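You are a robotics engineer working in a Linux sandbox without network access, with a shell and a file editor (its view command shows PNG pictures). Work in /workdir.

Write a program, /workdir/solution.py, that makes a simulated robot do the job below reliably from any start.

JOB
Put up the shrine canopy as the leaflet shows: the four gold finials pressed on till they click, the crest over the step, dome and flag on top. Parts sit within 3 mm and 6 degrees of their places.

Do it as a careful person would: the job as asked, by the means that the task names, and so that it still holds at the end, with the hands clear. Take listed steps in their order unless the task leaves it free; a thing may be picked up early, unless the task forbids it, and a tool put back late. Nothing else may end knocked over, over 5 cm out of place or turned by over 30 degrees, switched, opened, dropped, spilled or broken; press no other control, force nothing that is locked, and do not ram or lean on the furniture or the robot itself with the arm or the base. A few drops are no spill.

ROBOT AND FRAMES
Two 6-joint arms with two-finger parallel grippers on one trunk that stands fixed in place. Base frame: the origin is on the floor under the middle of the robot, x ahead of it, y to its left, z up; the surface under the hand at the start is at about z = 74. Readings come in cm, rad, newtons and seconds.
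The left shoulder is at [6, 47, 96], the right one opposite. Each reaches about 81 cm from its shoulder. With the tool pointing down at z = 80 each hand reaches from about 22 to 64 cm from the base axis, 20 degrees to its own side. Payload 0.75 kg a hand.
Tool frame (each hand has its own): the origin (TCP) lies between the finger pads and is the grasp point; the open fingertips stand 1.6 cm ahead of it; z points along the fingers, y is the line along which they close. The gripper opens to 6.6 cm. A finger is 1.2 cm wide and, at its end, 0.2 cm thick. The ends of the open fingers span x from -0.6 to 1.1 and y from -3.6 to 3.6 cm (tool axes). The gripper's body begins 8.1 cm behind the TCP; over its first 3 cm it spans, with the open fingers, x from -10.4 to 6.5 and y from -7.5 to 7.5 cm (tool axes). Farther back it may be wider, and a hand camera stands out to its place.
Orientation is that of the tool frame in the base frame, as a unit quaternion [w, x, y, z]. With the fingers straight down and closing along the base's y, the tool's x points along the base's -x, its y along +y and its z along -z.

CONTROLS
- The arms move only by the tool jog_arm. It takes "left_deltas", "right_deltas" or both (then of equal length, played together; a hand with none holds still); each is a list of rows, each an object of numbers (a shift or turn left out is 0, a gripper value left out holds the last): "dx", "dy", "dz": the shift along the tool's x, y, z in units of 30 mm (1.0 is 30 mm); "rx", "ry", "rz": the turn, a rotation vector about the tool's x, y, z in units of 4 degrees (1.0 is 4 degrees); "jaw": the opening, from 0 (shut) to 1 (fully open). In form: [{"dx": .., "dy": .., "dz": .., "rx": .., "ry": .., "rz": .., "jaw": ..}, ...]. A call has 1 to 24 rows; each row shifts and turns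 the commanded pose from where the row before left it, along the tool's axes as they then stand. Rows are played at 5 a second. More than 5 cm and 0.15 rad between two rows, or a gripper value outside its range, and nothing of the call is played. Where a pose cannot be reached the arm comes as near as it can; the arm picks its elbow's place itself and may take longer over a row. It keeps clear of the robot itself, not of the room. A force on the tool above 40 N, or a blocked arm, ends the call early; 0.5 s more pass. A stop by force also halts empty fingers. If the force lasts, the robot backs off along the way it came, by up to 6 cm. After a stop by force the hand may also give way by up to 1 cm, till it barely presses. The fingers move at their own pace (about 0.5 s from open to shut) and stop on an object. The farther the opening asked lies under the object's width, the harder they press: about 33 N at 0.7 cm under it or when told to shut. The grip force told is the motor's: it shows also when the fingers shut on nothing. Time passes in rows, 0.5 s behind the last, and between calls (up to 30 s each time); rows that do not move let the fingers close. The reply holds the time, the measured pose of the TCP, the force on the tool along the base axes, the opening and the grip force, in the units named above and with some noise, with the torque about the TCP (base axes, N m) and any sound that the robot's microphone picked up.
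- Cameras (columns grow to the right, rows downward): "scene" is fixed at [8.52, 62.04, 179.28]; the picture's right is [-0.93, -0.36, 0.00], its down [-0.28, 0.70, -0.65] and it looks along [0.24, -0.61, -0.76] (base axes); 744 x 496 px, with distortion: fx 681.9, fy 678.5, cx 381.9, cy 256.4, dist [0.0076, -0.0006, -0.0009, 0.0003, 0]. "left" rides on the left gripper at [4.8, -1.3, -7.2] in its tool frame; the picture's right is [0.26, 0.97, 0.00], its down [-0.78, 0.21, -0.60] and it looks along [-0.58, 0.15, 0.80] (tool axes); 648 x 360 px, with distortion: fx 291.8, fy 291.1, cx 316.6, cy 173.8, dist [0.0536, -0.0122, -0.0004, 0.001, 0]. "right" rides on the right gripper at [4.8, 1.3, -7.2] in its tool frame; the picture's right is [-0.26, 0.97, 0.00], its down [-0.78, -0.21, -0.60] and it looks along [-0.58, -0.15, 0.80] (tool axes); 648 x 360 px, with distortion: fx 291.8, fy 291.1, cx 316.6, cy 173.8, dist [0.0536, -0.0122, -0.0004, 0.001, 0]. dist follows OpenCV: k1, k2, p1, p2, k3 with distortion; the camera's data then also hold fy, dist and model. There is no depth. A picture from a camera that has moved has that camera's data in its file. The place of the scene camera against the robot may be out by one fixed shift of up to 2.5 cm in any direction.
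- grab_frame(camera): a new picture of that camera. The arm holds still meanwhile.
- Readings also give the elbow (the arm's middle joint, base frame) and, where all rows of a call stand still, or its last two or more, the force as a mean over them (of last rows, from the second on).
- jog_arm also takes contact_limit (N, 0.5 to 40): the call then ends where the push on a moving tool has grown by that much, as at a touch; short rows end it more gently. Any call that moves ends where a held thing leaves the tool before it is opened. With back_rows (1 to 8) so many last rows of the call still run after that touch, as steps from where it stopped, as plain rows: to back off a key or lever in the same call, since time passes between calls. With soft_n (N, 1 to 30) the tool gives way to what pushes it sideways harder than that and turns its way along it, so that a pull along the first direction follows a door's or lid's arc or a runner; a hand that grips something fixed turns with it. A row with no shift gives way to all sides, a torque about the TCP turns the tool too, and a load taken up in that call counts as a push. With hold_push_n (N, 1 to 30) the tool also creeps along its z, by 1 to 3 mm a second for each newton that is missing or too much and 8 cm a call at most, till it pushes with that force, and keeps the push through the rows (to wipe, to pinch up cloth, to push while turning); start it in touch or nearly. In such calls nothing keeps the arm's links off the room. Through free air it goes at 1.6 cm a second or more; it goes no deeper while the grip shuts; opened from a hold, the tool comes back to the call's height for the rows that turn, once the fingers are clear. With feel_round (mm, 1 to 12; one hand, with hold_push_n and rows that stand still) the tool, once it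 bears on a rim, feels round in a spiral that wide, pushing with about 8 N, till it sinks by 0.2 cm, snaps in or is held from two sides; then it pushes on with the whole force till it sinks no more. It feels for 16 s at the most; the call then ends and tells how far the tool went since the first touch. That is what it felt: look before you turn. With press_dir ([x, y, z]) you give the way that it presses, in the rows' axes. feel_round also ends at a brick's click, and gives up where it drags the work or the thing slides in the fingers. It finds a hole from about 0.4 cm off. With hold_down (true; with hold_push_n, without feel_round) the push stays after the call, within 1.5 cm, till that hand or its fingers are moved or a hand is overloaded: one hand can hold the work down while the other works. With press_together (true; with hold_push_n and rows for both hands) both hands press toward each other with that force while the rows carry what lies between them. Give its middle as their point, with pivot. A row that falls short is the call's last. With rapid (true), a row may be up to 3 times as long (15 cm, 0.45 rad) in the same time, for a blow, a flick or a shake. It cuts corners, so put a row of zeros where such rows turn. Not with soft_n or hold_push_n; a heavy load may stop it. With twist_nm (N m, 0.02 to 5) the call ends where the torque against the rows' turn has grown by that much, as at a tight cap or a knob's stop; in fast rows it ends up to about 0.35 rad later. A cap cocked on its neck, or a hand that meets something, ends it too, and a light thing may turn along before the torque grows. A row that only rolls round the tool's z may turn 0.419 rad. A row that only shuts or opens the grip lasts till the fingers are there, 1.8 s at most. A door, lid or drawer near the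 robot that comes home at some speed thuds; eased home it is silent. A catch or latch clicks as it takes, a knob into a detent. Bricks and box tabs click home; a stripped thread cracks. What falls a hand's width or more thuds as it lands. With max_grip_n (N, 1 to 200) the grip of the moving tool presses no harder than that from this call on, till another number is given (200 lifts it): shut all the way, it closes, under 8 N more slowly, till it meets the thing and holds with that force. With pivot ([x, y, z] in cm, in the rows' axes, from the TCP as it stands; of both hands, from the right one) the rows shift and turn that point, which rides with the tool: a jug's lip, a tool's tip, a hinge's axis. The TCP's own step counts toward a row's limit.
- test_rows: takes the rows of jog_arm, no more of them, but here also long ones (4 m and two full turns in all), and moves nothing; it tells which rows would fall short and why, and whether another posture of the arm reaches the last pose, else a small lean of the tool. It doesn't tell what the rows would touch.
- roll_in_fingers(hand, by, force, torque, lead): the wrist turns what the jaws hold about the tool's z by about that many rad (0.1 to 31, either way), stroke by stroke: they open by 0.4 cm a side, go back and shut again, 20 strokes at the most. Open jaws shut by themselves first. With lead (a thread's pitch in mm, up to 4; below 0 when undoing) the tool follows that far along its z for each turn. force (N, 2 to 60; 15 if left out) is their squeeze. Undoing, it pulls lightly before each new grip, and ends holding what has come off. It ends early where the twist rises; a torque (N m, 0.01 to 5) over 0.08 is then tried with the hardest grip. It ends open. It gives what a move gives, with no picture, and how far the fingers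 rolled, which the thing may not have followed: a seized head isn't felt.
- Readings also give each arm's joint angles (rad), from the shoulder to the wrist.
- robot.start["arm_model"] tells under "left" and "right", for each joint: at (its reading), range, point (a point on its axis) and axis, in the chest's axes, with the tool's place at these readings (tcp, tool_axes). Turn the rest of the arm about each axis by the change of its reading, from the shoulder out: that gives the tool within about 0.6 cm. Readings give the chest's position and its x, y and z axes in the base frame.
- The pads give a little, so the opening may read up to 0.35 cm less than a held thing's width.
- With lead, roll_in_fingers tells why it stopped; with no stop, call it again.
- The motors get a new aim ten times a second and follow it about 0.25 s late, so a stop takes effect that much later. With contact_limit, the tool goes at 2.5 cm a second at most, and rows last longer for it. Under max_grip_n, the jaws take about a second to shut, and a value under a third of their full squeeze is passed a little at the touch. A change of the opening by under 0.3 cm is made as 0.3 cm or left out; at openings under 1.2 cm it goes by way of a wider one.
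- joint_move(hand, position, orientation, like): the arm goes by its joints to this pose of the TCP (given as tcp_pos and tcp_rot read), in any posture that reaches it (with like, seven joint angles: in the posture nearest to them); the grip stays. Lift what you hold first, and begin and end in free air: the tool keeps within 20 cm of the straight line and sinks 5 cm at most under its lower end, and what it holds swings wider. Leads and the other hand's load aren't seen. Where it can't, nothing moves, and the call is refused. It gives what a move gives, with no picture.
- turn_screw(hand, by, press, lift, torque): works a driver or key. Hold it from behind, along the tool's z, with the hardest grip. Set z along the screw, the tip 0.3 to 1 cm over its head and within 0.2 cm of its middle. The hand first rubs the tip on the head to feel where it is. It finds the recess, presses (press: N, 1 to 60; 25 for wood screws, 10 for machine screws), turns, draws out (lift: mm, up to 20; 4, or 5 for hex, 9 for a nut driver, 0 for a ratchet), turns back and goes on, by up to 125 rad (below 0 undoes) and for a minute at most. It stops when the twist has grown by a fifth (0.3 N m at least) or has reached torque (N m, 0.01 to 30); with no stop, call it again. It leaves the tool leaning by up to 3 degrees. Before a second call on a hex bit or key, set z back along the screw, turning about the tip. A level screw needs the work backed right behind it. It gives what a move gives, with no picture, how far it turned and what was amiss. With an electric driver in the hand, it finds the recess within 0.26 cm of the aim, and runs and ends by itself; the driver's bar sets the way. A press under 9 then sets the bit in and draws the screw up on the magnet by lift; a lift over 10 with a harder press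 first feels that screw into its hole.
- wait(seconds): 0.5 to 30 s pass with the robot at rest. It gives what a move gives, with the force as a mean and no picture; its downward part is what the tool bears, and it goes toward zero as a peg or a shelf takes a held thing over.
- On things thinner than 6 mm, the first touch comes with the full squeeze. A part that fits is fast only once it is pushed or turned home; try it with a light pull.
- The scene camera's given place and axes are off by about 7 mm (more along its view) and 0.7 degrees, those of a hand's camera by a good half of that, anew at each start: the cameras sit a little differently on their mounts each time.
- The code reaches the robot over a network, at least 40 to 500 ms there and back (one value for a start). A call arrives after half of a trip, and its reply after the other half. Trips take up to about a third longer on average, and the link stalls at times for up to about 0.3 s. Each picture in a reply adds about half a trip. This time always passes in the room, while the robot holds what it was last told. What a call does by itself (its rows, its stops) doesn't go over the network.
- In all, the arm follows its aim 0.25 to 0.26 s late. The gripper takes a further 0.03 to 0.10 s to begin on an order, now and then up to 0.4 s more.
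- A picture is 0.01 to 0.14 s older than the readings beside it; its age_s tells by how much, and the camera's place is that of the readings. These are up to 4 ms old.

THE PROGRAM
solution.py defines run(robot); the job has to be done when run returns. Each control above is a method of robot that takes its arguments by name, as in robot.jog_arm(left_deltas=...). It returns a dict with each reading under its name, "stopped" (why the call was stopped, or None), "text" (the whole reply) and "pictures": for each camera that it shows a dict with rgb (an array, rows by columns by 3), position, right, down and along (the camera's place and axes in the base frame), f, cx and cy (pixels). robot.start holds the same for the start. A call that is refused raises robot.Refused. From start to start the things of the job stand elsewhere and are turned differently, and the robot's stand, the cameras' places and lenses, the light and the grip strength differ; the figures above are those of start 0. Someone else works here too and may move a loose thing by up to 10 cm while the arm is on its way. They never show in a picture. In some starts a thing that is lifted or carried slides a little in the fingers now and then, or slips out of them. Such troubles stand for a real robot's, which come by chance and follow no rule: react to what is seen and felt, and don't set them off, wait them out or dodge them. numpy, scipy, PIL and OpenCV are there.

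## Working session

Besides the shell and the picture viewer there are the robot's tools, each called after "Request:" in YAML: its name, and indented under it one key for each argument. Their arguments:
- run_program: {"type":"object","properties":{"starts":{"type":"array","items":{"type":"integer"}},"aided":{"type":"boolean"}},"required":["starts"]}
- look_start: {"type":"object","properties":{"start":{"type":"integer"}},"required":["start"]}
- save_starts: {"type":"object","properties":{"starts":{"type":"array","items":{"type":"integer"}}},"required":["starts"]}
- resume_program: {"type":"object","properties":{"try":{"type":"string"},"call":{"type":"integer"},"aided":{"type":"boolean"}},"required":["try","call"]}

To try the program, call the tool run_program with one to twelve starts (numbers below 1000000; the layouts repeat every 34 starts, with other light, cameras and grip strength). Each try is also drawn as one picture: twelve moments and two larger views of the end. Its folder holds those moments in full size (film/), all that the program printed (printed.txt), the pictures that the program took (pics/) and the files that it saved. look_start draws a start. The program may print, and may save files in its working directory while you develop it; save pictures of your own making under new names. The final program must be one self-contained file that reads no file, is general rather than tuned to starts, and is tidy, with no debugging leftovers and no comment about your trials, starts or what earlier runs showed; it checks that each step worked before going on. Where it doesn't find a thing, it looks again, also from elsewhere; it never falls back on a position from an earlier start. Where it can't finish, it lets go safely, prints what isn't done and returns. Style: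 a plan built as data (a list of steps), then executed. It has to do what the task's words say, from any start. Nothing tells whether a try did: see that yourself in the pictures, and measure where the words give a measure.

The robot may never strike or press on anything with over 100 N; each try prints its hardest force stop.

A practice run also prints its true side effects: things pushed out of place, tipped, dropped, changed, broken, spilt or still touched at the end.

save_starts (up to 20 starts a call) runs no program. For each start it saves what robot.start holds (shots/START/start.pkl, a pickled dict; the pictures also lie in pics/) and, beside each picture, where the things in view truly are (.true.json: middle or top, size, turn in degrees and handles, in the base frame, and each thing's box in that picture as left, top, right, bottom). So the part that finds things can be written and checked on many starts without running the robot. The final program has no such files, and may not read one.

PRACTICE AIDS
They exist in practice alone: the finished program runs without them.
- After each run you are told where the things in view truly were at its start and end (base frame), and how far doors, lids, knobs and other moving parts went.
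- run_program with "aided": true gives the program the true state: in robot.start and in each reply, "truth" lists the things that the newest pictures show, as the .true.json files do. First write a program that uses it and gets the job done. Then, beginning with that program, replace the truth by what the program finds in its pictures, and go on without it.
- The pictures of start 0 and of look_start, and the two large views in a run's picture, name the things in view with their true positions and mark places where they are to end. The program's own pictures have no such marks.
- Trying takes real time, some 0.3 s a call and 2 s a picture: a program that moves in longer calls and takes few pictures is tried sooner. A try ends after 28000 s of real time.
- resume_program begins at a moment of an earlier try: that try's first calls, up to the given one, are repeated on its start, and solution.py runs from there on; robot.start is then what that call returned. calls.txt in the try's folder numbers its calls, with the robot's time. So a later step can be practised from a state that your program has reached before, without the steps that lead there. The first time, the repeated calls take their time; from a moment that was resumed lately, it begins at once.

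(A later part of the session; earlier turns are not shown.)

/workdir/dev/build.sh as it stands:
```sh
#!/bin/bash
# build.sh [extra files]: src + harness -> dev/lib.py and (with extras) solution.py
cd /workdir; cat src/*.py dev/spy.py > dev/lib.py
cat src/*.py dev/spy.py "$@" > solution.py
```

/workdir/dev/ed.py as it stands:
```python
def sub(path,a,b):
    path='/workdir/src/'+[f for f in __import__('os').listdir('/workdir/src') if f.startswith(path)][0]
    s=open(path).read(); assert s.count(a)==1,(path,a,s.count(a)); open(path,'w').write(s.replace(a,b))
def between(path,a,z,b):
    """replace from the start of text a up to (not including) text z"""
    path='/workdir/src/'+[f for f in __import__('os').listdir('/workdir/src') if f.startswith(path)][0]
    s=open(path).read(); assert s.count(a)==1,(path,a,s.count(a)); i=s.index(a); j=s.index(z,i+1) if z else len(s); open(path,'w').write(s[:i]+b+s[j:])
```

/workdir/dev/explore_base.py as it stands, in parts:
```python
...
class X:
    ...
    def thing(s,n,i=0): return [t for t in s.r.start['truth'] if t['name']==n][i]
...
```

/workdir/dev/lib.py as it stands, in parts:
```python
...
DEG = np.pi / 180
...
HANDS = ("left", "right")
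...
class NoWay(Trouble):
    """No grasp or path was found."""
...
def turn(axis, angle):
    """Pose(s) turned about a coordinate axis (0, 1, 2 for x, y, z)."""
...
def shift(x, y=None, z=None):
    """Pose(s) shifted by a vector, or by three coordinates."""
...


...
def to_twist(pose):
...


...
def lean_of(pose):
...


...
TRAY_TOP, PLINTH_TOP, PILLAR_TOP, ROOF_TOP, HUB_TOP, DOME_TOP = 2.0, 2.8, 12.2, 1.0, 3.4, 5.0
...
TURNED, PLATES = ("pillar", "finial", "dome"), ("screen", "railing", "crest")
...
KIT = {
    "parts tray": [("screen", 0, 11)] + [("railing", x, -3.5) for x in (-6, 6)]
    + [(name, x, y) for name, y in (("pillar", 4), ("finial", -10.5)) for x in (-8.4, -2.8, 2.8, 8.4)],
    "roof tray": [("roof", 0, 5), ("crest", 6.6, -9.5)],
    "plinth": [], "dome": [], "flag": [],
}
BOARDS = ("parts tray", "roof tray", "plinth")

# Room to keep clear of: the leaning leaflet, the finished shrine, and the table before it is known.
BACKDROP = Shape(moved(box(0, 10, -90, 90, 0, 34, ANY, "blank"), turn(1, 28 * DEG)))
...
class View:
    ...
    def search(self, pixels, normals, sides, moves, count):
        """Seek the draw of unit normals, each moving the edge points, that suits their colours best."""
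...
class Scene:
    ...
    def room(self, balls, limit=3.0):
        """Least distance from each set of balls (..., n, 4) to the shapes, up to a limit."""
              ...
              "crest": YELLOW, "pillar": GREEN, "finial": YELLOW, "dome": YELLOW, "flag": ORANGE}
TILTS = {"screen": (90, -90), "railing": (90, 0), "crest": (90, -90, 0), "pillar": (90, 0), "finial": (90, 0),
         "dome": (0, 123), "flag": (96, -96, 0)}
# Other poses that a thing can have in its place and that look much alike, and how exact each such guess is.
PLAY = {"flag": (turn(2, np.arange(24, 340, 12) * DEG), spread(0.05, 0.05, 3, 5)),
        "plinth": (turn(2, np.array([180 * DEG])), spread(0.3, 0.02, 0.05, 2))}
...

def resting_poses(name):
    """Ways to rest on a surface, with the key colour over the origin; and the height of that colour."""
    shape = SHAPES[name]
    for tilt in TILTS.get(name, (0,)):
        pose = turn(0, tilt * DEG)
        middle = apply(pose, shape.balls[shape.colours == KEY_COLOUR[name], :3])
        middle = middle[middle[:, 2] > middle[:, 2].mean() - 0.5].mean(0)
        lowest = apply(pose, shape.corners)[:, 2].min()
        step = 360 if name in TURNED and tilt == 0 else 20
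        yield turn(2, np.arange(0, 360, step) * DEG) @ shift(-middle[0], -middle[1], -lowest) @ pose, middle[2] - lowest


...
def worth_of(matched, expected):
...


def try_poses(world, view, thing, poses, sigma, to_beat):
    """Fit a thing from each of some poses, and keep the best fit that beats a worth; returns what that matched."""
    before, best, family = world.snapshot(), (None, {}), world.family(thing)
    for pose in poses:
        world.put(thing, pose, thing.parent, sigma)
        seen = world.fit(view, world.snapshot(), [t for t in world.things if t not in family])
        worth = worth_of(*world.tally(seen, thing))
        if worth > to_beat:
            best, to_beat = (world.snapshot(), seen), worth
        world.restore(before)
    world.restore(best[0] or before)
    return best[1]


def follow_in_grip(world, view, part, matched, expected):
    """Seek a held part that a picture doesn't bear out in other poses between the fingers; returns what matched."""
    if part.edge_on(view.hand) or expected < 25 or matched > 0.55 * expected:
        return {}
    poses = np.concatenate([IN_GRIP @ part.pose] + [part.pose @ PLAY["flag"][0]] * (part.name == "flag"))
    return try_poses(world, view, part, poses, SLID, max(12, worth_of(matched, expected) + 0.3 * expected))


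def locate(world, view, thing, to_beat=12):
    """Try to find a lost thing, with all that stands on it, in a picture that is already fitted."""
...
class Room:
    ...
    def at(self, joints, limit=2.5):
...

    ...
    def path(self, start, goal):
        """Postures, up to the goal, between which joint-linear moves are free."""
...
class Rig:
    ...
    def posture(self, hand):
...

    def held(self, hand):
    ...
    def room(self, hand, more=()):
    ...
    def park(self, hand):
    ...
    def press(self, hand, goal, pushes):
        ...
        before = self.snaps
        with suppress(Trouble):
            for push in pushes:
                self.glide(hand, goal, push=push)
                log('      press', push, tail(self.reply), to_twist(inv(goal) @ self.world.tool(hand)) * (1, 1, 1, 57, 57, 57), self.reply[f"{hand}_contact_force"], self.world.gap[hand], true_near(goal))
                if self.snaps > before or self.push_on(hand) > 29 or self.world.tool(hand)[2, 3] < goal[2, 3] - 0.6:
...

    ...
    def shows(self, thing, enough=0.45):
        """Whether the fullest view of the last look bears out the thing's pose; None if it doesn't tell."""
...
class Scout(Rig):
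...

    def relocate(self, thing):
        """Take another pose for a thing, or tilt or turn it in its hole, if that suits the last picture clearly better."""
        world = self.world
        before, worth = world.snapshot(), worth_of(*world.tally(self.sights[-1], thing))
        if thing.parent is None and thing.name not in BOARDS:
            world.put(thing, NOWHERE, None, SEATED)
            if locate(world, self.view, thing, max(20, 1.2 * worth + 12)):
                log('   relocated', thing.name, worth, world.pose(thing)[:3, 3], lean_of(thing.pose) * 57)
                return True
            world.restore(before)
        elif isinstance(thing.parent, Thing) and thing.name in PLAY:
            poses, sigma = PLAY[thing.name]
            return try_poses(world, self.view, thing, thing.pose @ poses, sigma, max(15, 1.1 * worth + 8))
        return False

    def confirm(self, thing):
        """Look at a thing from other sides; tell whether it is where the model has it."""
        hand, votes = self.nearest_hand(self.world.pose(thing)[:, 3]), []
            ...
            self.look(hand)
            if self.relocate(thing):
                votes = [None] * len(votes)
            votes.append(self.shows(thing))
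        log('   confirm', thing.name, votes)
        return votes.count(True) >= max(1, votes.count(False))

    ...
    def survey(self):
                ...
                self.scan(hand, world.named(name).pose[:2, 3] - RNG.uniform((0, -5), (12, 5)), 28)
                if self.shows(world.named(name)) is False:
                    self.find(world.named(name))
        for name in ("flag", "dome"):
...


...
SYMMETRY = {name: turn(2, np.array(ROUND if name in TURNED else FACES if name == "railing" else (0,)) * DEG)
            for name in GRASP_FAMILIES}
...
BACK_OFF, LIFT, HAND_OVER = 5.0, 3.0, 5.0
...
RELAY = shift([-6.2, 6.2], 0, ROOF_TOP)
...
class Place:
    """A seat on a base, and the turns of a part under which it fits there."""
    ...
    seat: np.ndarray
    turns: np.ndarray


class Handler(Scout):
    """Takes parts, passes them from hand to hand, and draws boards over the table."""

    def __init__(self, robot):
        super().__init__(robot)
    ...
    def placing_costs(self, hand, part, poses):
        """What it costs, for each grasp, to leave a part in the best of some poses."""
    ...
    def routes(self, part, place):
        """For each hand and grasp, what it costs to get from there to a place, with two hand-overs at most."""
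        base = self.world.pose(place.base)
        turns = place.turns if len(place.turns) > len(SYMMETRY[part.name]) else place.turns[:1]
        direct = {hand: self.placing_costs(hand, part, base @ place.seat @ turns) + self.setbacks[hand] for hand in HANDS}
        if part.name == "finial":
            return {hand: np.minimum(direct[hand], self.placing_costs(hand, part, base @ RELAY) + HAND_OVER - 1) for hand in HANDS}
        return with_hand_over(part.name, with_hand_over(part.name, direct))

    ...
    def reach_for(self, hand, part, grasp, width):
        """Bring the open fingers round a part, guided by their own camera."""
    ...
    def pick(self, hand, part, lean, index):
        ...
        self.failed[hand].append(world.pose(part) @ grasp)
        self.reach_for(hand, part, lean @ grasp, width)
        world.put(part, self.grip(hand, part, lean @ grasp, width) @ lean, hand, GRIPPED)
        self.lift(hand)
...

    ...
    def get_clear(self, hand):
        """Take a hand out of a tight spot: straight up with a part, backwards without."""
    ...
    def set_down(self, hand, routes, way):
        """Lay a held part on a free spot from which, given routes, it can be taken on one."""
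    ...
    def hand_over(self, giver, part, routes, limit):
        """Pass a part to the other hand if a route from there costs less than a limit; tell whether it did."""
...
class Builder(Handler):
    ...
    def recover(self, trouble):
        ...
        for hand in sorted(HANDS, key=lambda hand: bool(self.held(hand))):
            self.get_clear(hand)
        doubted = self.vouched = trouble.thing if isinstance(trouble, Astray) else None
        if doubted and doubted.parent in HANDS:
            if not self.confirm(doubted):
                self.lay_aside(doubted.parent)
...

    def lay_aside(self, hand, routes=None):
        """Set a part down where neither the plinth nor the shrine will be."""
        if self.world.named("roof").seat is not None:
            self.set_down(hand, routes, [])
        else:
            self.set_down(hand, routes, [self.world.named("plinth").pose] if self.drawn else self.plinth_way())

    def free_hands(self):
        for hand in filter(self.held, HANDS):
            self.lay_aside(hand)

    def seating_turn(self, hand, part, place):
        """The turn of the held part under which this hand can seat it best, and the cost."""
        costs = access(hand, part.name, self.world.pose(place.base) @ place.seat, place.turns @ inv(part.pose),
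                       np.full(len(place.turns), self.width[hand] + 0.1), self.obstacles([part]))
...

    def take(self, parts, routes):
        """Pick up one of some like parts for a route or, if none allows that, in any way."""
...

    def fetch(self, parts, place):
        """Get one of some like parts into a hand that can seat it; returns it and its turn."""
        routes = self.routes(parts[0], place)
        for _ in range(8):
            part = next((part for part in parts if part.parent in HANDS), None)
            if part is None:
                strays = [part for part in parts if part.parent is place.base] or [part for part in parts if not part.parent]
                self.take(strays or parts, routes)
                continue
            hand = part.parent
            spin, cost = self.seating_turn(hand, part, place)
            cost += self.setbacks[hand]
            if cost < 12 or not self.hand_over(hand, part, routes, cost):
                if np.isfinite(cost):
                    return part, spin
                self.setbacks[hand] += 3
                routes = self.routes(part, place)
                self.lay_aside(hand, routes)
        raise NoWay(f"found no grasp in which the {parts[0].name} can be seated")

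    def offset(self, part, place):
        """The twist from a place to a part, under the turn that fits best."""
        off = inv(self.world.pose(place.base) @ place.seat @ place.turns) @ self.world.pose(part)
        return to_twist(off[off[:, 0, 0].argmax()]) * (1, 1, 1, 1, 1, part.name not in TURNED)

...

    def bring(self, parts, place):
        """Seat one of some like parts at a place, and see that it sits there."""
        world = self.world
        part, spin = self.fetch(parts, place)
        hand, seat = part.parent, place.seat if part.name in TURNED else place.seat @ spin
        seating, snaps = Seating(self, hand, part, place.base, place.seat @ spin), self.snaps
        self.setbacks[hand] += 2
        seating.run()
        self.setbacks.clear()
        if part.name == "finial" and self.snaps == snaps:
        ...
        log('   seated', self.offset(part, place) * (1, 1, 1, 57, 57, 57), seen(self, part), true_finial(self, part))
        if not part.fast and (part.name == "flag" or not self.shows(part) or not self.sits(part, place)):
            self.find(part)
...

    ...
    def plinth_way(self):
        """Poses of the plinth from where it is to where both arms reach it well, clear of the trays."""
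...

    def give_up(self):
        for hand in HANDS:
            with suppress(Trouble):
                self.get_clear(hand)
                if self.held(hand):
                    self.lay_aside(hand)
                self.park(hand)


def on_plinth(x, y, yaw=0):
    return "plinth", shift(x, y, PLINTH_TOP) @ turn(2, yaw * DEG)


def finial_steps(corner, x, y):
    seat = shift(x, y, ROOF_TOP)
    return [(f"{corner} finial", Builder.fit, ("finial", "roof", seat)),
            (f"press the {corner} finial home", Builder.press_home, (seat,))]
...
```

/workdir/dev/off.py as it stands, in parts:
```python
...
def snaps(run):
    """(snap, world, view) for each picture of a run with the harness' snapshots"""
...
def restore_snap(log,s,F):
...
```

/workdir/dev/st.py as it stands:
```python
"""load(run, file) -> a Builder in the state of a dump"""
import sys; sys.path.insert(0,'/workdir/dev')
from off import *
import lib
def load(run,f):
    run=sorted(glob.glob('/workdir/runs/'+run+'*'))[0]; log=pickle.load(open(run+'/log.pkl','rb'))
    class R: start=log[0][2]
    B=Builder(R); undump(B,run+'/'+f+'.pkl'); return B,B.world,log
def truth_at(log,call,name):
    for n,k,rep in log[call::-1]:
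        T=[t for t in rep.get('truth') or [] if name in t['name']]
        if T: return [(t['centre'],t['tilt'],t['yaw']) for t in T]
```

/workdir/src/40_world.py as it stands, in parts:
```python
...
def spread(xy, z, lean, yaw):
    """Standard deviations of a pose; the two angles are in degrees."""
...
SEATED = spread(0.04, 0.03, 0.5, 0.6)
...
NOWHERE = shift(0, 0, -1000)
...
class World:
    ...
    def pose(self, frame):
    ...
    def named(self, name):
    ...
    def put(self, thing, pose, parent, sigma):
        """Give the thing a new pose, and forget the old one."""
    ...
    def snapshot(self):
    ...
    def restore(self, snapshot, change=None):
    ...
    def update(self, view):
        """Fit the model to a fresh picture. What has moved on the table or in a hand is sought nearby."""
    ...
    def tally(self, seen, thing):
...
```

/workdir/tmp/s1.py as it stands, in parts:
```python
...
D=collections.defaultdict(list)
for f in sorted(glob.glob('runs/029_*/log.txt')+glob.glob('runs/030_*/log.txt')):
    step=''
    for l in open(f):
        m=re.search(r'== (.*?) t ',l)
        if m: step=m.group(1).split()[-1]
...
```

View /workdir/tmp/m1.png

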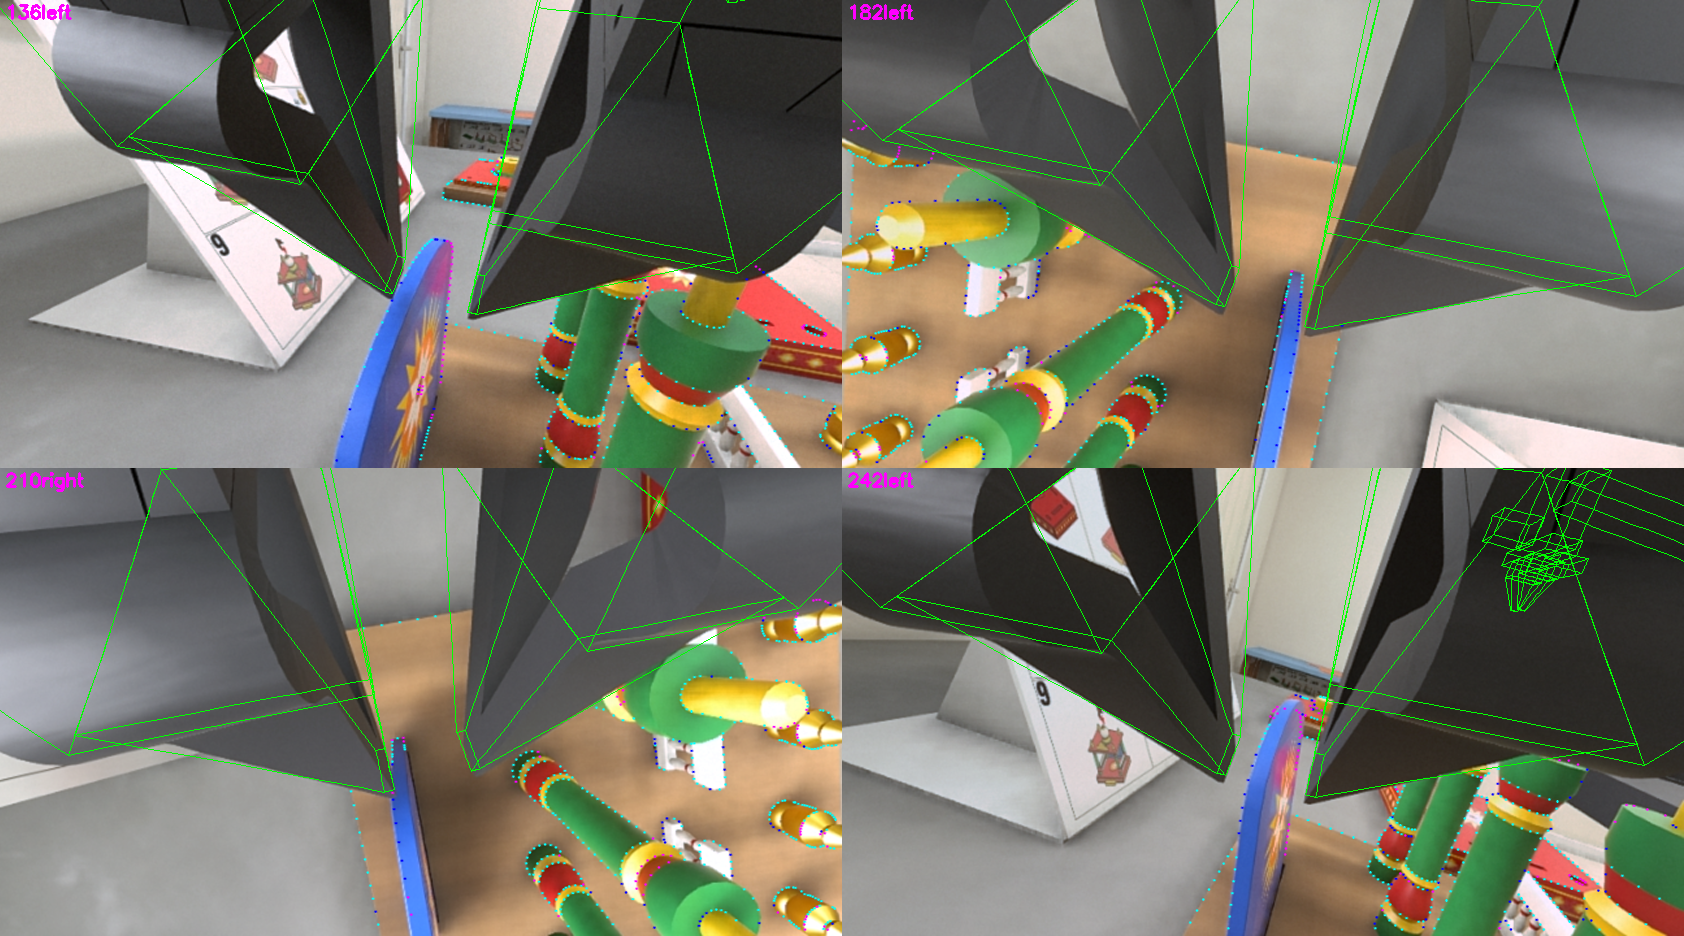

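```bash
cd /workdir && python3 - <<'E'
import sys; sys.path.insert(0,'dev')
from ed import *
sub('80','''        self.reach_for(hand, part, lean @ grasp, width)
        world.put(part, self.grip''','''        self.reach_for(hand, part, lean @ grasp, width + 2 * norm((lean @ grasp - grasp)[:3, 3]))
        world.put(part, self.grip''')
between('65','    def relocate','    def confirm','''    def relocate(self, thing):
        """Take another pose for a thing if that suits the last picture clearly better; tell whether one did."""
        world, seen = self.world, {}
        before, worth = world.snapshot(), worth_of(*world.tally(self.sights[-1], thing))
        if thing.parent is None and thing.name not in BOARDS:
            world.put(thing, NOWHERE, None, SEATED)
            seen = locate(world, self.view, thing, max(20, 1.2 * worth + 12))
            if not seen:
                world.restore(before)
        elif thing.name in PLAY and thing.parent not in HANDS:
            poses, sigma = PLAY[thing.name]
            seen = try_poses(world, self.view, thing, thing.pose @ poses, sigma, max(15, 1.1 * worth + 8))
        if seen: log('   relocated', thing.name, worth, world.tally(seen, thing), world.pose(thing)[:3, 3], lean_of(thing.pose) * 57)
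        self.sights[-1].update(seen)
        return bool(seen)

''')
sub('65','''            if self.relocate(thing):
                votes = [None] * len(votes)
            votes.append(self.shows(thing))
''','''            votes = [None] * (len(votes) + 1) if self.relocate(thing) else votes + [self.shows(thing)]
''')
sub('65','''                if self.shows(world.named(name)) is False:
''','''                self.relocate(world.named(name))
                if self.shows(world.named(name)) is False:
''')
E
bash dev/build.sh; cat > tmp/f4.py <<'E'
import sys; sys.path.insert(0,'/workdir/dev')
from st import *
run=sorted(glob.glob('/workdir/runs/'+sys.argv[1]+'*'))[0]; name=sys.argv[2]; ix=int(sys.argv[3])
log,S,F=snaps(run)
for s in S:
    if int(sys.argv[4])<=s['call']<=int(sys.argv[5]):
        W,v=restore_snap(log,s,F); t=[t for t in W.things if t.name==name][ix]
        if t.lost: continue
        for k in(0,18): W.cov[k:k+12,k:k+12]*=1e-3; W.cov[k+12:k+18,k+12:k+18]*=.2
        if name!='plinth': b=W.named('plinth'); W.put(t,inv(b.pose)@t.pose,b,SEATED)
        old=t.pose; seen=W.update(v); t0=time.time(); w=worth_of(*W.tally(seen,t))
        if W.tally(seen,t)[1]<10: continue
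        r=try_poses(W,v,t,t.pose@PLAY[name][0],PLAY[name][1],-1e3)
        print(s['call'],s['hand'],W.tally(seen,t),'%.0f'%w,r.get(t),'%.0f'%worth_of(*W.tally(r,t)),'WIN'*int(worth_of(*W.tally(r,t))>max(15,1.1*w+8)),'%.1fs'%(time.time()-t0),to_twist(inv(old)@t.pose)*(1,1,1,57,57,57))
E
OMP_NUM_THREADS=1 python3 tmp/f4.py 030_start32 plinth 0 0 110;OMP_NUM_THREADS=1 python3 tmp/f4.py 030_start2 railing 1 347 420
```

```text
10 left [163 203] 115 (218, 226) 208 WIN 0.1s [  -0.01   -0.01   -0.      0.06   -0.01 -179.  ]
15 right [121 164] 69 (146, 174) 112 WIN 0.1s [ -0.01   0.02   0.    -0.12   0.14 179.07]
18 right [ 65 103] 19 (98, 110) 84 WIN 0.1s [ -0.01  -0.04  -0.    -0.01   0.01 178.94]
24 right [181 269] 75 (272, 282) 260 WIN 0.1s [  0.02  -0.02   0.     0.09   0.08 179.05]
27 right [35 37] 33 (36, 36) 36  0.0s [ -0.01  -0.01   0.    -0.01  -0.07 178.89]
30 right [182 264] 84 (265, 292) 233 WIN 0.1s [  0.03  -0.06  -0.01   0.02  -0.14 179.06]
37 right [225 281] 158 (303, 316) 287 WIN 0.1s [  -0.     -0.04   -0.      0.03   -0.02 -179.04]
43 left [ 68 116] 10 (64, 81) 44 WIN 0.1s [ -0.02  -0.02  -0.02   0.09   0.11 179.01]
47 left [184 256] 98 (260, 297) 216 WIN 0.1s [   0.01   -0.01   -0.01   -0.07   -0.08 -179.04]
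50 left [39 45] 32 (44, 53) 33  0.1s [   0.02   -0.01   -0.01    0.03    0.07 -179.05]
54 left [116 172] 49 (179, 207) 145 WIN 0.1s [ -0.05  -0.08  -0.02  -0.02   0.14 178.99]
60 left [ 93 171] -1 (150, 167) 130 WIN 0.1s [ -0.04   0.01  -0.    -0.11   0.04 179.  ]
66 right [65 70] 59 (68, 69) 67  0.0s [  0.01  -0.02   0.01   0.19   0.06 178.85]
69 right [28 33] 22 (55, 58) 51 WIN 0.0s [  -0.01   -0.02   -0.01    0.07    0.02 -179.06]
72 right [68 73] 62 (71, 73) 69  0.0s [ -0.02  -0.01  -0.     0.09   0.05 178.94]
76 right [ 68 123] 2 (100, 120) 76 WIN 0.1s [   0.02   -0.07   -0.01   -0.07   -0.07 -178.94]
79 right [16 38] -10 (44, 62) 22 WIN 0.0s [  -0.02   -0.11   -0.01   -0.01   -0.02 -178.78]
82 right [109 111] 107 (120, 125) 114  0.0s [   0.01   -0.03   -0.01   -0.11   -0.02 -178.92]
85 right [125 157] 87 (179, 191) 165 WIN 0.1s [ -0.01  -0.04  -0.02   0.12  -0.03 178.84]
88 right [ 88 132] 35 (109, 122) 93 WIN 0.0s [ -0.01  -0.08  -0.02   0.01   0.05 179.01]
91 right [49 92] -3 (74, 90) 55 WIN 0.0s [ -0.02  -0.06  -0.01  -0.01  -0.09 178.94]
94 right [76 93] 56 (87, 90) 83 WIN 0.1s [  -0.01   -0.04   -0.01    0.04    0.02 -179.07]
98 right [41 64] 13 (73, 73) 73 WIN 0.0s [  -0.     -0.04   -0.02    0.02    0.18 -179.  ]
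100 right [38 42] 33 (47, 48) 46 WIN 0.0s [   0.02   -0.05   -0.03    0.04    0.14 -179.07]
104 right [43 69] 12 (80, 80) 80 WIN 0.0s [  -0.     -0.03   -0.01    0.05    0.1  -179.03]
348 left [17 21] 12 (42, 55) 26 WIN 1.1s [ 0.18 -0.41 -0.12 -6.8   2.72  0.4 ]
349 right [30 71] -19 (67, 82) 49 WIN 1.5s [-0.03 -0.33  1.55 -2.53 -0.99 -0.1 ]
411 right [18 65] -38 (43, 51) 33 WIN 1.6s [-0.01 -0.43  1.21 -0.2  -2.92  1.09]
414 right [25 63] -21 (48, 66) 26 WIN 1.6s [-0.06 -0.36  1.46 -2.13 -0.88 -0.08]
419 right [22 58] -21 (57, 68) 44 WIN 1.6s [-0.11 -0.39  1.4  -2.04 -0.59 -0.14]
```

```bash
cd /workdir && cat > tmp/f5.py <<'E'
import sys; sys.path.insert(0,'/workdir/dev')
from st import *
import re
for st_ in sys.argv[1:]:
  run='/workdir/runs/030_start'+st_; log,S,F=snaps(run); step=''; marks=[]
  for l in open(run+'/log.txt'):
    m=re.search(r'== (.*?) t ',l)
    if m: step=m.group(1).split()[-1]
    if ' seated ' in l and step in PLATES: marks.append((int(l.split()[0]),step))
  n=w_=0
  for call,name in marks:
    k=0
    for s in S:
        if s['call']<call-1: continue
        W,v=restore_snap(log,s,F); b=W.named('roof' if name=='crest' else 'plinth')
        for ix,t in enumerate(t for t in W.things if t.name==name):
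            rel=inv(b.pose)@t.pose
            if abs(rel[2,3]-(ROOF_TOP if name=='crest' else PLINTH_TOP))>.3 or norm(rel[:2,3])>8 or s['things'][W.things.index(t)][2][1]<40: continue
            for j in(0,18): W.cov[j:j+12,j:j+12]*=1e-3; W.cov[j+12:j+18,j+12:j+18]*=.2
            W.put(t,rel,b,SEATED); seen=W.update(v); old=t.pose; w=worth_of(*W.tally(seen,t)); k+=1; n+=1
            r=try_poses(W,v,t,t.pose@PLAY[name][0],PLAY[name][1],max(15,1.1*w+8))
            if r: w_+=1; print(st_,name,s['call'],s['hand'],W.tally(seen,t),r.get(t),to_twist(inv(old)@t.pose)*(1,1,1,57,57,57))
        if k>=5: break
  print(st_,n,w_)
E
(OMP_NUM_THREADS=1 python3 tmp/f5.py 8 12 15 16 > tmp/o1 2>&1 &  OMP_NUM_THREADS=1 python3 tmp/f5.py 17 19 20 31 > tmp/o2 2>&1; wait); cat tmp/o1 tmp/o2
```

```text
8 screen 283 right [74 80] (110, 117) [ 0.   -0.03 -0.04 -0.47 -0.08  0.06]
8 railing 367 left [52 96] (74, 99) [-0.06  0.6  -0.    9.35  1.24  0.95]
8 railing 421 left [28 31] (48, 54) [ 0.08 -0.38  0.11 -5.93 -0.31 -0.15]
8 railing 421 left [23 27] (44, 50) [ 0.07 -0.37  0.09 -5.73 -0.26 -0.01]
8 18 4
12 railing 591 right [59 86] (90, 103) [ 0.21  0.33  0.23  8.31 -0.28 -0.17]
12 railing 594 right [59 87] (79, 97) [ 0.13  0.36  0.17  7.91 -0.34  0.09]
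12 railing 591 right [59 86] (88, 105) [ 0.15  0.34  0.22  8.34 -0.04  0.17]
12 railing 594 right [59 87] (79, 99) [ 0.11  0.39  0.1   7.39 -0.55 -0.19]
12 railing 600 right [51 83] (89, 108) [ 0.16  0.36  0.2   7.97 -0.29 -0.35]
12 railing 603 right [54 84] (84, 105) [ 0.13  0.39  0.13  7.75 -0.64 -0.28]
12 crest 1016 left [26 53] (27, 30) [ 0.09 -0.13  0.02 -3.66 -0.2   1.05]
12 18 7
15 railing 378 left [ 62 111] (92, 116) [-0.08  0.54  0.11  9.9   1.98  1.38]
15 railing 378 left [ 60 111] (78, 105) [-0.07  0.52  0.12  9.7   1.67  1.37]
15 railing 382 left [ 60 112] (61, 88) [-0.09  0.47  0.29 18.24 -2.28 -1.36]
15 railing 383 right [59 74] (65, 71) [ 0.33 -0.22  0.32 -6.58 -0.81  0.27]
15 railing 385 left [ 72 115] (93, 110) [-0.06  0.66  0.11 11.75  1.45  1.54]
15 16 5
16 screen 248 right [20 36] (21, 24) [ 0.05 -0.19 -0.32 -2.41 -0.04 -1.31]
16 screen 253 right [20 43] (20, 23) [-0.   -0.06  0.12 -0.04  0.61  0.04]
16 screen 256 right [18 44] (21, 24) [-0.03  0.01  0.18  0.42  0.98 -0.16]
16 railing 281 left [33 47] (50, 60) [ 0.18  0.   -0.04 -0.1   0.47  0.07]
16 railing 301 left [32 73] (34, 44) [ 0.02 -0.17 -0.34  5.08 -0.68  0.85]
16 railing 305 left [40 73] (42, 47) [ 0.01 -0.27 -0.1  -2.22 -0.88  0.63]
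16 railing 340 left [ 76 116] (64, 79) [-0.02 -0.19 -0.07 -1.25  0.13 -0.41]
16 railing 341 right [60 81] (73, 93) [ 0.03 -0.27  0.36 -8.53  1.3  -0.7 ]
16 18 8
17 screen 199 right [23 38] (39, 56) [-0.04 -0.   -0.02 -0.01  0.26 -0.01]
17 screen 200 left [68 87] (99, 118) [-0.    0.02 -0.03 -0.01  0.08 -0.11]
17 screen 225 left [57 73] (55, 58) [ 0.24  0.28 -0.1   1.56 -1.38 -0.13]
17 railing 351 right [27 57] (38, 46) [-0.    0.25  0.26  6.45 -0.12  0.03]
17 railing 355 left [31 41] (51, 65) [-0.01  0.02  0.08  0.66  1.45  0.1 ]
17 railing 356 right [39 61] (56, 82) [ 0.02  0.24  0.32  6.91 -0.12 -0.08]
17 railing 356 right [39 61] (57, 79) [0.   0.3  0.21 6.71 0.33 0.31]
17 16 7
19 screen 192 left [44 57] (44, 44) [0.   0.   0.   0.05 0.03 0.01]
19 railing 246 right [46 56] (49, 51) [ 0.22  0.02  0.41  0.89 -7.79 -0.66]
19 railing 247 left [ 69 102] (64, 78) [ 0.03  0.11 -0.11  0.33 -0.17 -0.1 ]
19 railing 340 right [61 73] (82, 97) [ 0.06 -0.39  0.08 -6.95 -0.99  0.55]
19 15 4
20 screen 181 left [28 57] (30, 40) [-0.03 -0.11 -0.2  -1.06  0.34  0.15]
20 screen 199 left [24 42] (26, 35) [-0.02 -0.46 -0.1  -2.9  -0.88 -0.1 ]
20 railing 236 left [48 95] (56, 83) [-0.05  0.56  0.07  9.71  1.05  0.87]
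20 railing 268 right [30 45] (29, 34) [ 0.08  0.02  0.22 -1.01 -6.85  2.85]
20 railing 271 right [31 44] (32, 36) [ 0.09  0.05  0.16 -0.3  -4.63  1.97]
20 railing 274 right [29 44] (31, 39) [ 0.14  0.09  0.21 -0.12 -5.98  2.69]
20 16 6
31 screen 194 right [62 99] (64, 80) [-0.07  0.04 -0.04  0.18  0.57  0.23]
31 railing 270 right [37 48] (50, 59) [-0.35  0.25 -0.01  3.79 -2.45 -0.4 ]
31 railing 317 right [41 65] (42, 55) [ 0.04  0.36  0.12 -3.03  0.09 -0.31]
31 railing 346 left [64 84] (74, 85) [ 0.01  0.6   0.11 11.27 -0.03  0.13]
31 railing 349 left [56 82] (75, 93) [ 0.04  0.63  0.1  11.36 -0.11 -0.06]
31 16 5
```

```bash
cd /workdir && i=0; for a in "8 367" "12 591" "15 378" "31 346"; do set -- $a; for ix in 0 1; do IX=$ix RAW=1 python3 tmp/z1.py 030_start$1 railing $2; cp tmp/m1.png tmp/a_$1_$ix.png; done; done; python3 - <<'E'
import cv2,numpy as np
I=[np.hstack([cv2.imread('/workdir/tmp/a_%s_%d.png'%(n,k))[:,:800] for k in(0,1)]) for n in('8','12','15','31')]
cv2.imwrite('/workdir/tmp/m1.png',np.vstack(I))
E
```

```text
(no output)
```

View /workdir/tmp/m1.png

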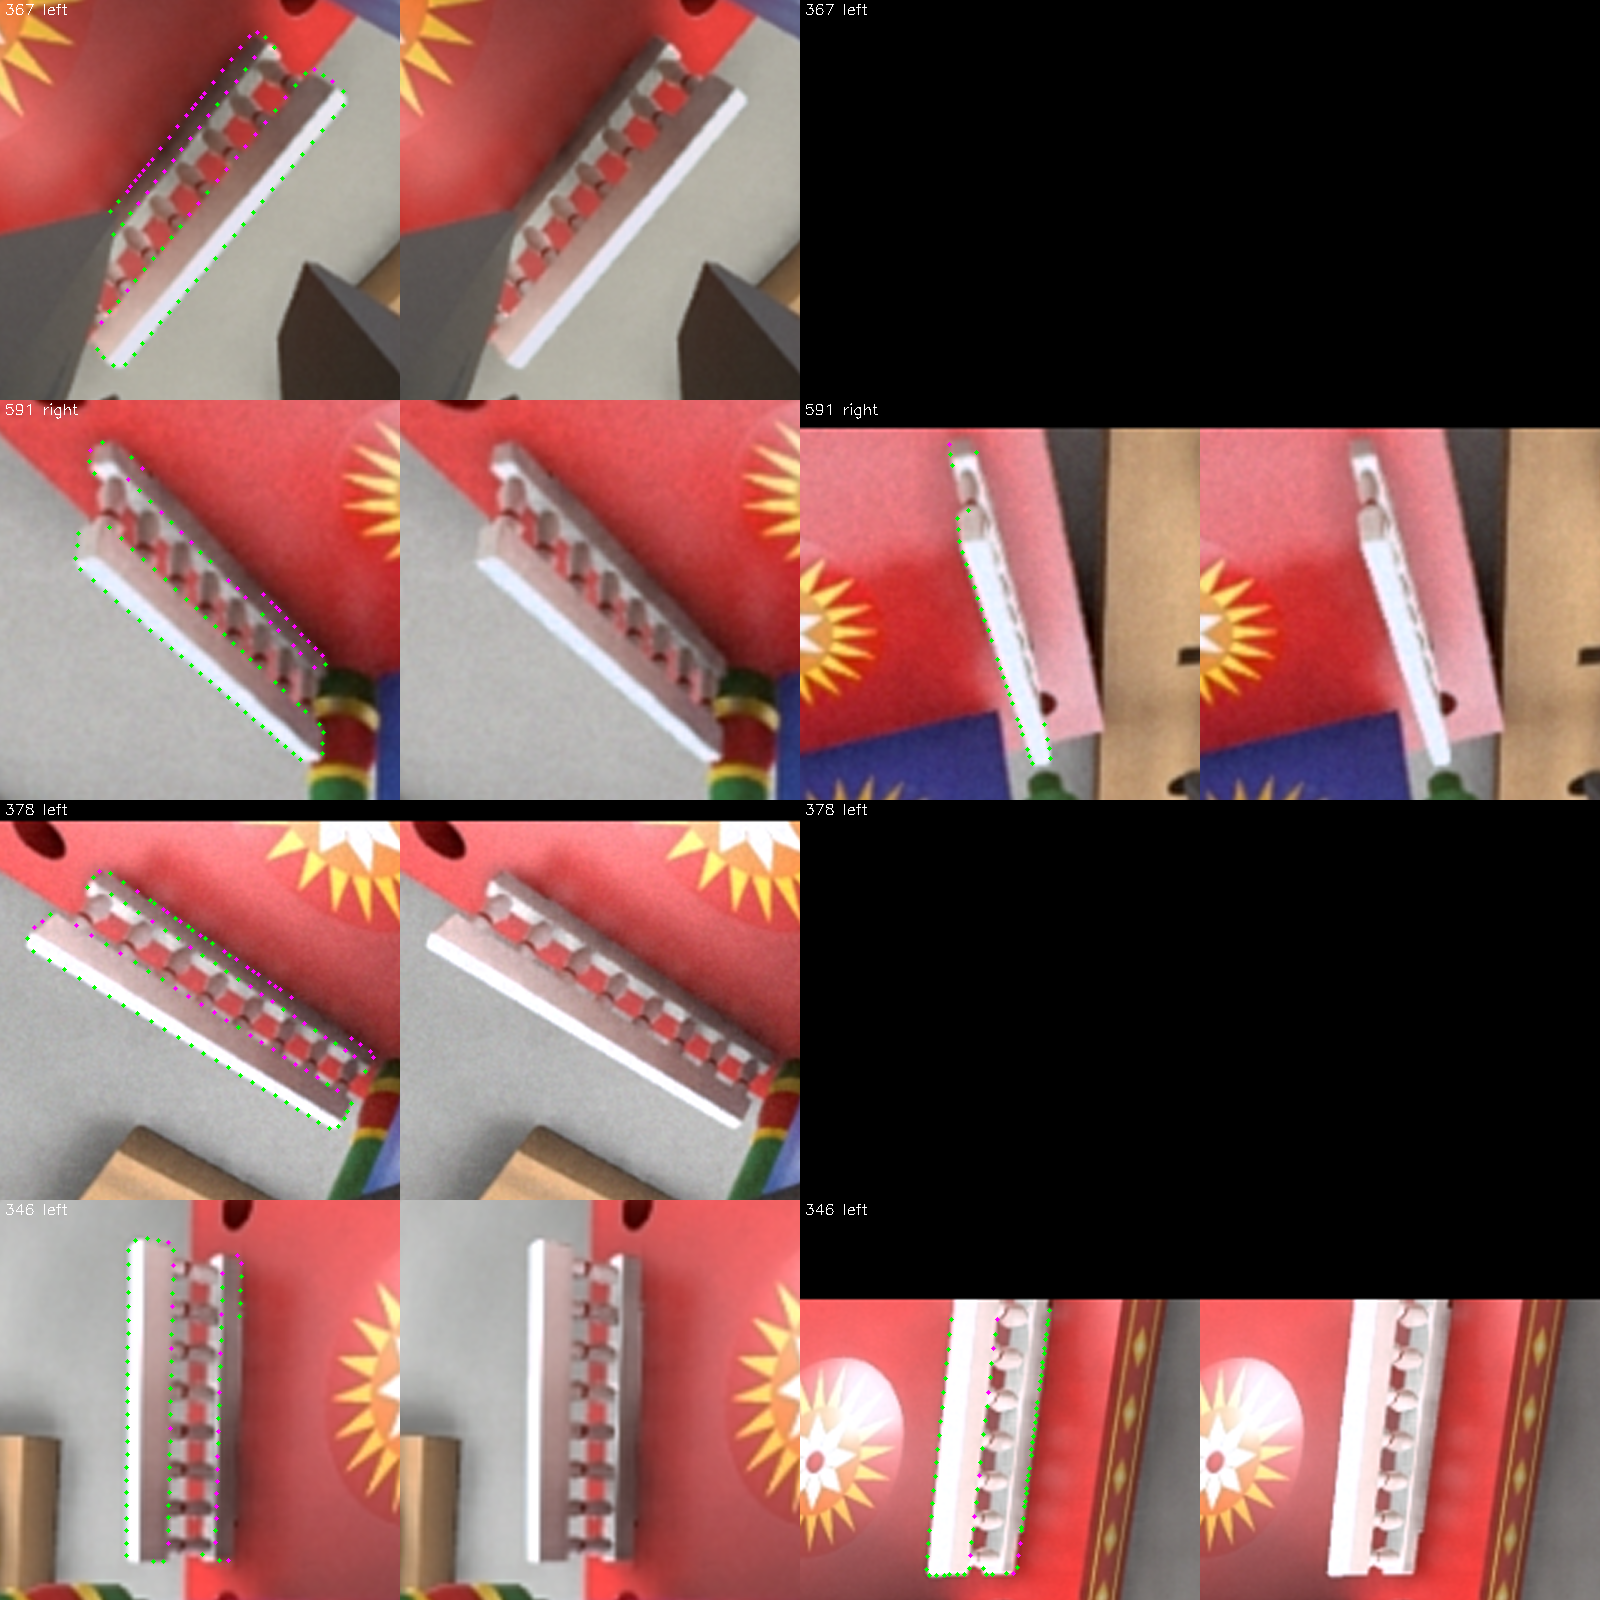

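```bash
cd /workdir && python3 - <<'E'
import sys; sys.path.insert(0,'dev')
from ed import *
between('45','# Other poses that a thing can have','def resting_poses','''

def plate_play(depth):
    """A plate may lean in its slot, hang in it by one corner, or stand beside it."""
    half = shift(0, 0, depth / 2)
    return np.concatenate([inv(half) @ turn(0, np.arange(-12, 13, 3) * DEG) @ half,
                           half @ turn(1, np.array([-12, -6, 6, 12]) * DEG),
                           shift(0, np.linspace(-0.8, 0.8, 5), depth)]), spread(0.08, 0.1, 1.5, 1.5)


# Other poses that a thing can have in its place and that look much alike, and how exact each such guess is.
PLAY = {"flag": (turn(2, np.arange(24, 340, 12) * DEG), spread(0.05, 0.05, 3, 5)),
        "plinth": (turn(2, np.array([180 * DEG])), spread(0.3, 0.02, 0.05, 2)),
        "screen": plate_play(1.4), "railing": plate_play(1.4), "crest": plate_play(1.0)}
IN_GRIP = np.array([shift(x, 0, z) @ turn(1, swing * DEG)
                    for x, z, swing in product((-1.2, 0, 1.2), (-1.2, 0, 1.2), range(-30, 31, 15))])


''')
sub('45','''def try_poses(''','''def clearly_better(matched, expected):
    return max(15, worth_of(matched, expected) + 0.4 * expected + 5)


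def try_poses(''')
sub('45','max(12, worth_of(matched, expected) + 0.3 * expected))','clearly_better(matched, expected))')
sub('65','''        before, worth = world.snapshot(), worth_of(*world.tally(self.sights[-1], thing))
''','''        before, tally = world.snapshot(), world.tally(self.sights[-1], thing)
''')
sub('65','max(20, 1.2 * worth + 12))','max(20, 1.2 * worth_of(*tally) + 12))')
sub('65','max(15, 1.1 * worth + 8))','clearly_better(*tally))')
sub('65',"thing.name, worth, world","thing.name, tally, world")
E
bash dev/build.sh; sed -i 's/max(15,1.1\*w+8))/clearly_better(*W.tally(seen,t)))/' tmp/f5.py tmp/f4.py; (OMP_NUM_THREADS=1 python3 tmp/f5.py 8 12 15 16 > tmp/o1 2>&1 &  OMP_NUM_THREADS=1 python3 tmp/f5.py 17 19 20 31 > tmp/o2 2>&1; wait); cat tmp/o1 tmp/o2; OMP_NUM_THREADS=1 python3 tmp/f4.py 030_start2 railing 1 347 520
```

```text
8 18 0
12 railing 603 right [54 84] (84, 100) [0.07 0.27 0.18 7.   0.27 0.35]
12 18 1
15 16 0
16 screen 253 right [20 43] (19, 22) [-0.   -0.    0.05  0.29  0.22  0.1 ]
16 screen 256 right [18 44] (20, 22) [-0.   -0.01 -0.01 -0.32  0.39 -0.48]
16 railing 301 left [31 73] (45, 68) [ 0.08  0.05  0.06 -9.95  0.39 -0.95]
16 railing 308 left [18 38] (34, 47) [ 0.02 -0.14  0.02 -0.7  -0.56 -1.74]
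16 18 4
17 16 0
19 15 0
20 16 0
31 16 0
348 left [17 21] 12 (30, 30) 30 WIN 1.2s [ 0.03 -0.35  1.42 -2.81  0.24  0.15]
349 right [30 71] -19 (60, 76) 41 WIN 1.2s [ 0.01 -0.42  1.43 -1.81 -0.89 -0.08]
411 right [18 65] -38 (53, 66) 37 WIN 1.5s [-0.02 -0.32  1.53 -2.31 -0.24 -0.51]
414 right [25 63] -21 (49, 66) 29 WIN 1.5s [ 0.   -0.33  1.5  -2.23 -1.1   0.03]
419 right [22 58] -21 (56, 67) 43 WIN 1.7s [-0.01 -0.34  1.47 -2.2  -0.84  0.04]
422 right [24 58] -17 (51, 69) 29 WIN 1.7s [ 0.01 -0.27  1.5  -0.89 -1.02  0.14]
427 right [24 53] -11 (47, 59) 33 WIN 1.8s [-0.   -0.23  1.49  0.39 -0.35 -0.19]
452 right [ 6 14] -4 (9, 11) 7  1.7s [-0.02 -0.81  1.42 -0.11 -0.26 -0.27]
455 right [ 7 14] -1 (7, 10) 3  1.7s [ 0.03 -0.4   1.38  0.24 -0.58 -0.42]
460 right [ 4 11] -4 (5, 8) 1  1.6s [-0.02 -0.82  1.45  0.17 -0.39 -0.26]
475 left [ 4 12] -6 (10, 10) 10  1.2s [ 0.03 -0.04  1.34  1.03 -0.98  0.19]
482 left [ 3 13] -9 (12, 12) 12  1.2s [ 0.03 -0.04  1.33  1.14 -0.96  0.32]
486 left [11 11] 11 (27, 29) 25 WIN 2.2s [ 0.   -0.09 -0.05 -2.51  0.1   0.36]
491 left [11 11] 11 (23, 27) 18  2.1s [ 0.   -0.02 -0.04 -1.    0.2  -0.27]
492 right [ 5 22] -15 (20, 23) 16 WIN 1.7s [ 0.   -0.36  1.38  0.03 -0.29 -0.89]
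494 left [13 19] 6 (19, 25) 12  2.2s [ 0.   -0.15 -0.05 -3.79  0.22  0.23]
495 right [12 22] 0 (20, 27) 12  1.6s [ 0.01 -0.18  1.46  0.49 -0.06  0.79]
499 left [11 16] 5 (16, 23) 8  2.0s [-0.   -0.29  1.42  0.48 -0.04  0.29]
500 right [ 7 18] -6 (22, 31) 11  1.6s [ 0.01 -0.2   1.47  0.58 -0.21  0.59]
502 left [ 9 14] 3 (12, 14) 10  1.8s [-0.06 -0.1   1.41  1.02 -1.21 -1.69]
503 right [ 9 19] -3 (16, 22) 9  1.7s [ 0.01 -0.34  1.36  0.02 -0.34 -0.61]
507 left [11 11] 11 (23, 26) 19  2.2s [ 0.01 -0.24  1.42  0.27  0.62  0.19]
508 right [11 19] 1 (11, 16) 5  1.6s [ 0.01 -0.79  1.38 -1.02 -0.23  0.4 ]
```

```bash
cd /workdir && python3 - <<'E'
import sys; sys.path.insert(0,'dev')
from ed import *
sub('20','''# Room to keep clear of''','''SCREEN_SLOT = shift(*KIT["parts tray"][0][1:], TRAY_TOP)

# Room to keep clear of''')
sub('20','''BOARDS = ("parts tray", "roof tray", "plinth")

SCREEN_SLOT''','''BOARDS = ("parts tray", "roof tray", "plinth")
SCREEN_SLOT''')
sub('45','TILTS = {"screen": (90, -90), ','TILTS = {"screen": (90, -90, 0), ')
sub('80','''    turns: np.ndarray

''','''    turns: np.ndarray

    def needed(self, world, part):
        """How far a hand has to bring a part; the flag drops the last bit."""
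        return world.pose(self.base) @ self.seat @ shift(0, 0, 0.35 * (part.name == "flag"))

''')
sub('80','''        base = self.world.pose(place.base)
        turns = place.turns if len(place.turns) > len(SYMMETRY[part.name]) else place.turns[:1]
        direct = {hand: self.placing_costs(hand, part, base @ place.seat @ turns) + self.setbacks[hand] for hand in HANDS}
        if part.name == "finial":
            return {hand: np.minimum(direct[hand], self.placing_costs(hand, part, base @ RELAY) + HAND_OVER - 1) for hand in HANDS}
''','''        poses = [place.needed(self.world, part)]
        direct = {hand: self.placing_costs(hand, part, poses) + self.setbacks[hand] for hand in HANDS}
        if part.name == "finial":
            poses = self.world.pose(place.base) @ RELAY
            return {hand: np.minimum(direct[hand], self.placing_costs(hand, part, poses) + HAND_OVER - 1) for hand in HANDS}
''')
sub('90','''self.world.pose(place.base) @ place.seat, place.turns @ inv(part.pose),''','''place.needed(self.world, part), place.turns @ inv(part.pose),''')
between('90','    def lay_aside','    def free_hands','''    def lay_aside(self, hand, routes=None):
        """Set a part down where neither the plinth nor the shrine will be; the screen goes back into its tray."""
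        world, part = self.world, self.held(hand)
        if part.name == "screen":
            self.seat(part, Place(world.named("parts tray"), SCREEN_SLOT, SYMMETRY["screen"]), np.eye(4))
        elif world.named("roof").seat is not None:
            self.set_down(hand, routes, [])
        else:
            self.set_down(hand, routes, [world.named("plinth").pose] if self.drawn else self.plinth_way())

''')
between('90','    def fetch','    def offset','''    def fetch(self, parts, place):
        """Get one of some like parts into a hand that can seat it; returns it and its turn."""
        routes, passes = self.routes(parts[0], place), 0
        for _ in range(10):
            part = next((part for part in parts if part.parent in HANDS), None)
            if part is None:
                strays = [part for part in parts if part.parent is place.base] or [part for part in parts if not part.parent]
                self.take(strays or parts, routes)
                continue
            hand = part.parent
            spin, cost = self.seating_turn(hand, part, place)
            cost += self.setbacks[hand]
            if cost > 12 and passes < 3 and self.hand_over(hand, part, routes, cost):
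                passes += 1
            elif np.isfinite(cost):
                return part, spin
            else:
                self.setbacks[hand] += 3
                routes, passes = self.routes(part, place), 0
                self.lay_aside(hand, routes)
        raise NoWay(f"found no grasp in which the {parts[0].name} can be seated")

''')
sub('90','''    def bring(self, parts, place):
        """Seat one of some like parts at a place, and see that it sits there."""
        world = self.world
        part, spin = self.fetch(parts, place)
        hand, seat = part.parent, place.seat if part.name in TURNED else place.seat @ spin
''','''    def bring(self, parts, place):
        part, spin = self.fetch(parts, place)
        self.seat(part, place, spin)

    def seat(self, part, place, spin):
        """Seat a held part at a place, under a turn, and see that it sits there."""
        world = self.world
        hand, seat = part.parent, place.seat if part.name in TURNED else place.seat @ spin
''')
sub('90','''(part.name == "flag" or not self.shows(part) or''','''(part.name in PLAY or not self.shows(part, 0.6) or''')
between('90','    def give_up',None,'''    def give_up(self):
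        """Let go of all that is held, on the table if there is no better place, and take the hands clear."""
        for hand in HANDS:
            self.get_clear(hand)
            with suppress(Trouble):
                if self.held(hand):
                    self.lay_aside(hand)
            with suppress(Trouble):
                self.get_clear(hand)
                if self.held(hand):
                    self.set_down(hand, None, [])
            with suppress(Trouble):
                self.park(hand)


''')
sub('90','''            self.get_clear(hand)
            with suppress(Trouble):
                if self.held(hand):
                    self.lay_aside''','''            with suppress(Trouble):
                self.get_clear(hand)
                if self.held(hand):
                    self.lay_aside''')
E
bash dev/build.sh; python3 dev/tr.py 030_start23 pillar 570 586 | cut -c1-170; python3 - <<'E'
import sys; sys.path.insert(0,'/workdir/dev')
from st import *
B,W,log=load('030_start23','trouble_579')
for c in range(574,581):
    n,k,r=log[c]
    if 'left_tcp_pos' in r: print(c,n,k.get('position'),np.array(r['left_joint angles']),r['left_contact_force'])
print(B.room('left').at(B.posture('left'),5))
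E
```

```text
570 look l model [50.78 10.44 82.43] 0 (0, 0) true ([50.5, 10.6, 82.4], 0, -91.0)
571 jog_a r  [42.27, -30.54, 89.02] 2.02 [1.9, 2.3, 9.0] 
572 look r model [50.78 10.44 82.43] 0 (0, 0) true ([50.5, 10.6, 82.4], 0, -91.0)
573 look l model [50.78 10.44 82.43] 0 (0, 0) true ([50.5, 10.6, 82.4], 0, -91.0)
574 jog_a r  [42.28, -30.55, 89.03] 2.02 [-0.9, -0.7, -1.0] 
575 jog_a r jaw3.62 [42.31, -30.58, 89.05] 3.64 [-0.9, -0.1, -1.1] 
576 jog_a r  [41.19, -31.39, 93.91] 3.64 [2.5, 0.5, -6.5] 
577 look r model [50.78 10.44 82.43] 0 (0, 0) true ([50.5, 10.6, 82.4], 0, -91.0)
578 look l model [50.78 10.44 82.43] 0 (0, 0) true ([50.5, 10.6, 82.4], 0, -91.0)
579 joint l  [40.69, -17.93, 96.12] 2.09 [-8.4, 11.8, 2.4] stopped (left hand): the force on the tool passed its limit 
580 joint l  [45.2, 14.52, 107.92] 2.09 [13.3, -7.6, 2.8] 
581 joint l  [25.56, 47.2, 108.2] 2.09 [7.4, -1.1, 4.3] 
583 jog_a r jaw3.70 [41.2, -31.35, 94.01] 3.64 [1.1, 1.2, -0.3] 
584 joint r  [43.57, -6.82, 102.41] 3.64 [-8.7, -10.7, -5.5] 
585 joint r  [48.02, -1.48, 92.39] 3.64 [-9.4, -12.0, -0.2] 
574 jog_arm None [0.94 1.1  0.   0.73 1.51 0.47 1.81] [-3.4, 3.9, 3.3]
575 jog_arm None [0.94 1.1  0.   0.73 1.51 0.47 1.81] [-2.8, 4.5, 2.8]
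576 jog_arm None [0.94 1.1  0.   0.73 1.51 0.46 1.81] [-2.6, 4.4, 1.9]
579 joint_move [30.968952490908528, -7.2816869122083325, 124.66351904059056] [0.92 0.98 0.   0.81 1.39 0.64 1.59] [-8.4, 11.8, 2.4]
580 joint_move [44.75994358356149, 14.93235587618584, 109.69634674236949] [0.46 0.22 0.   1.4  0.69 1.17 0.78] [13.3, -7.6, 2.8]
5.0
```

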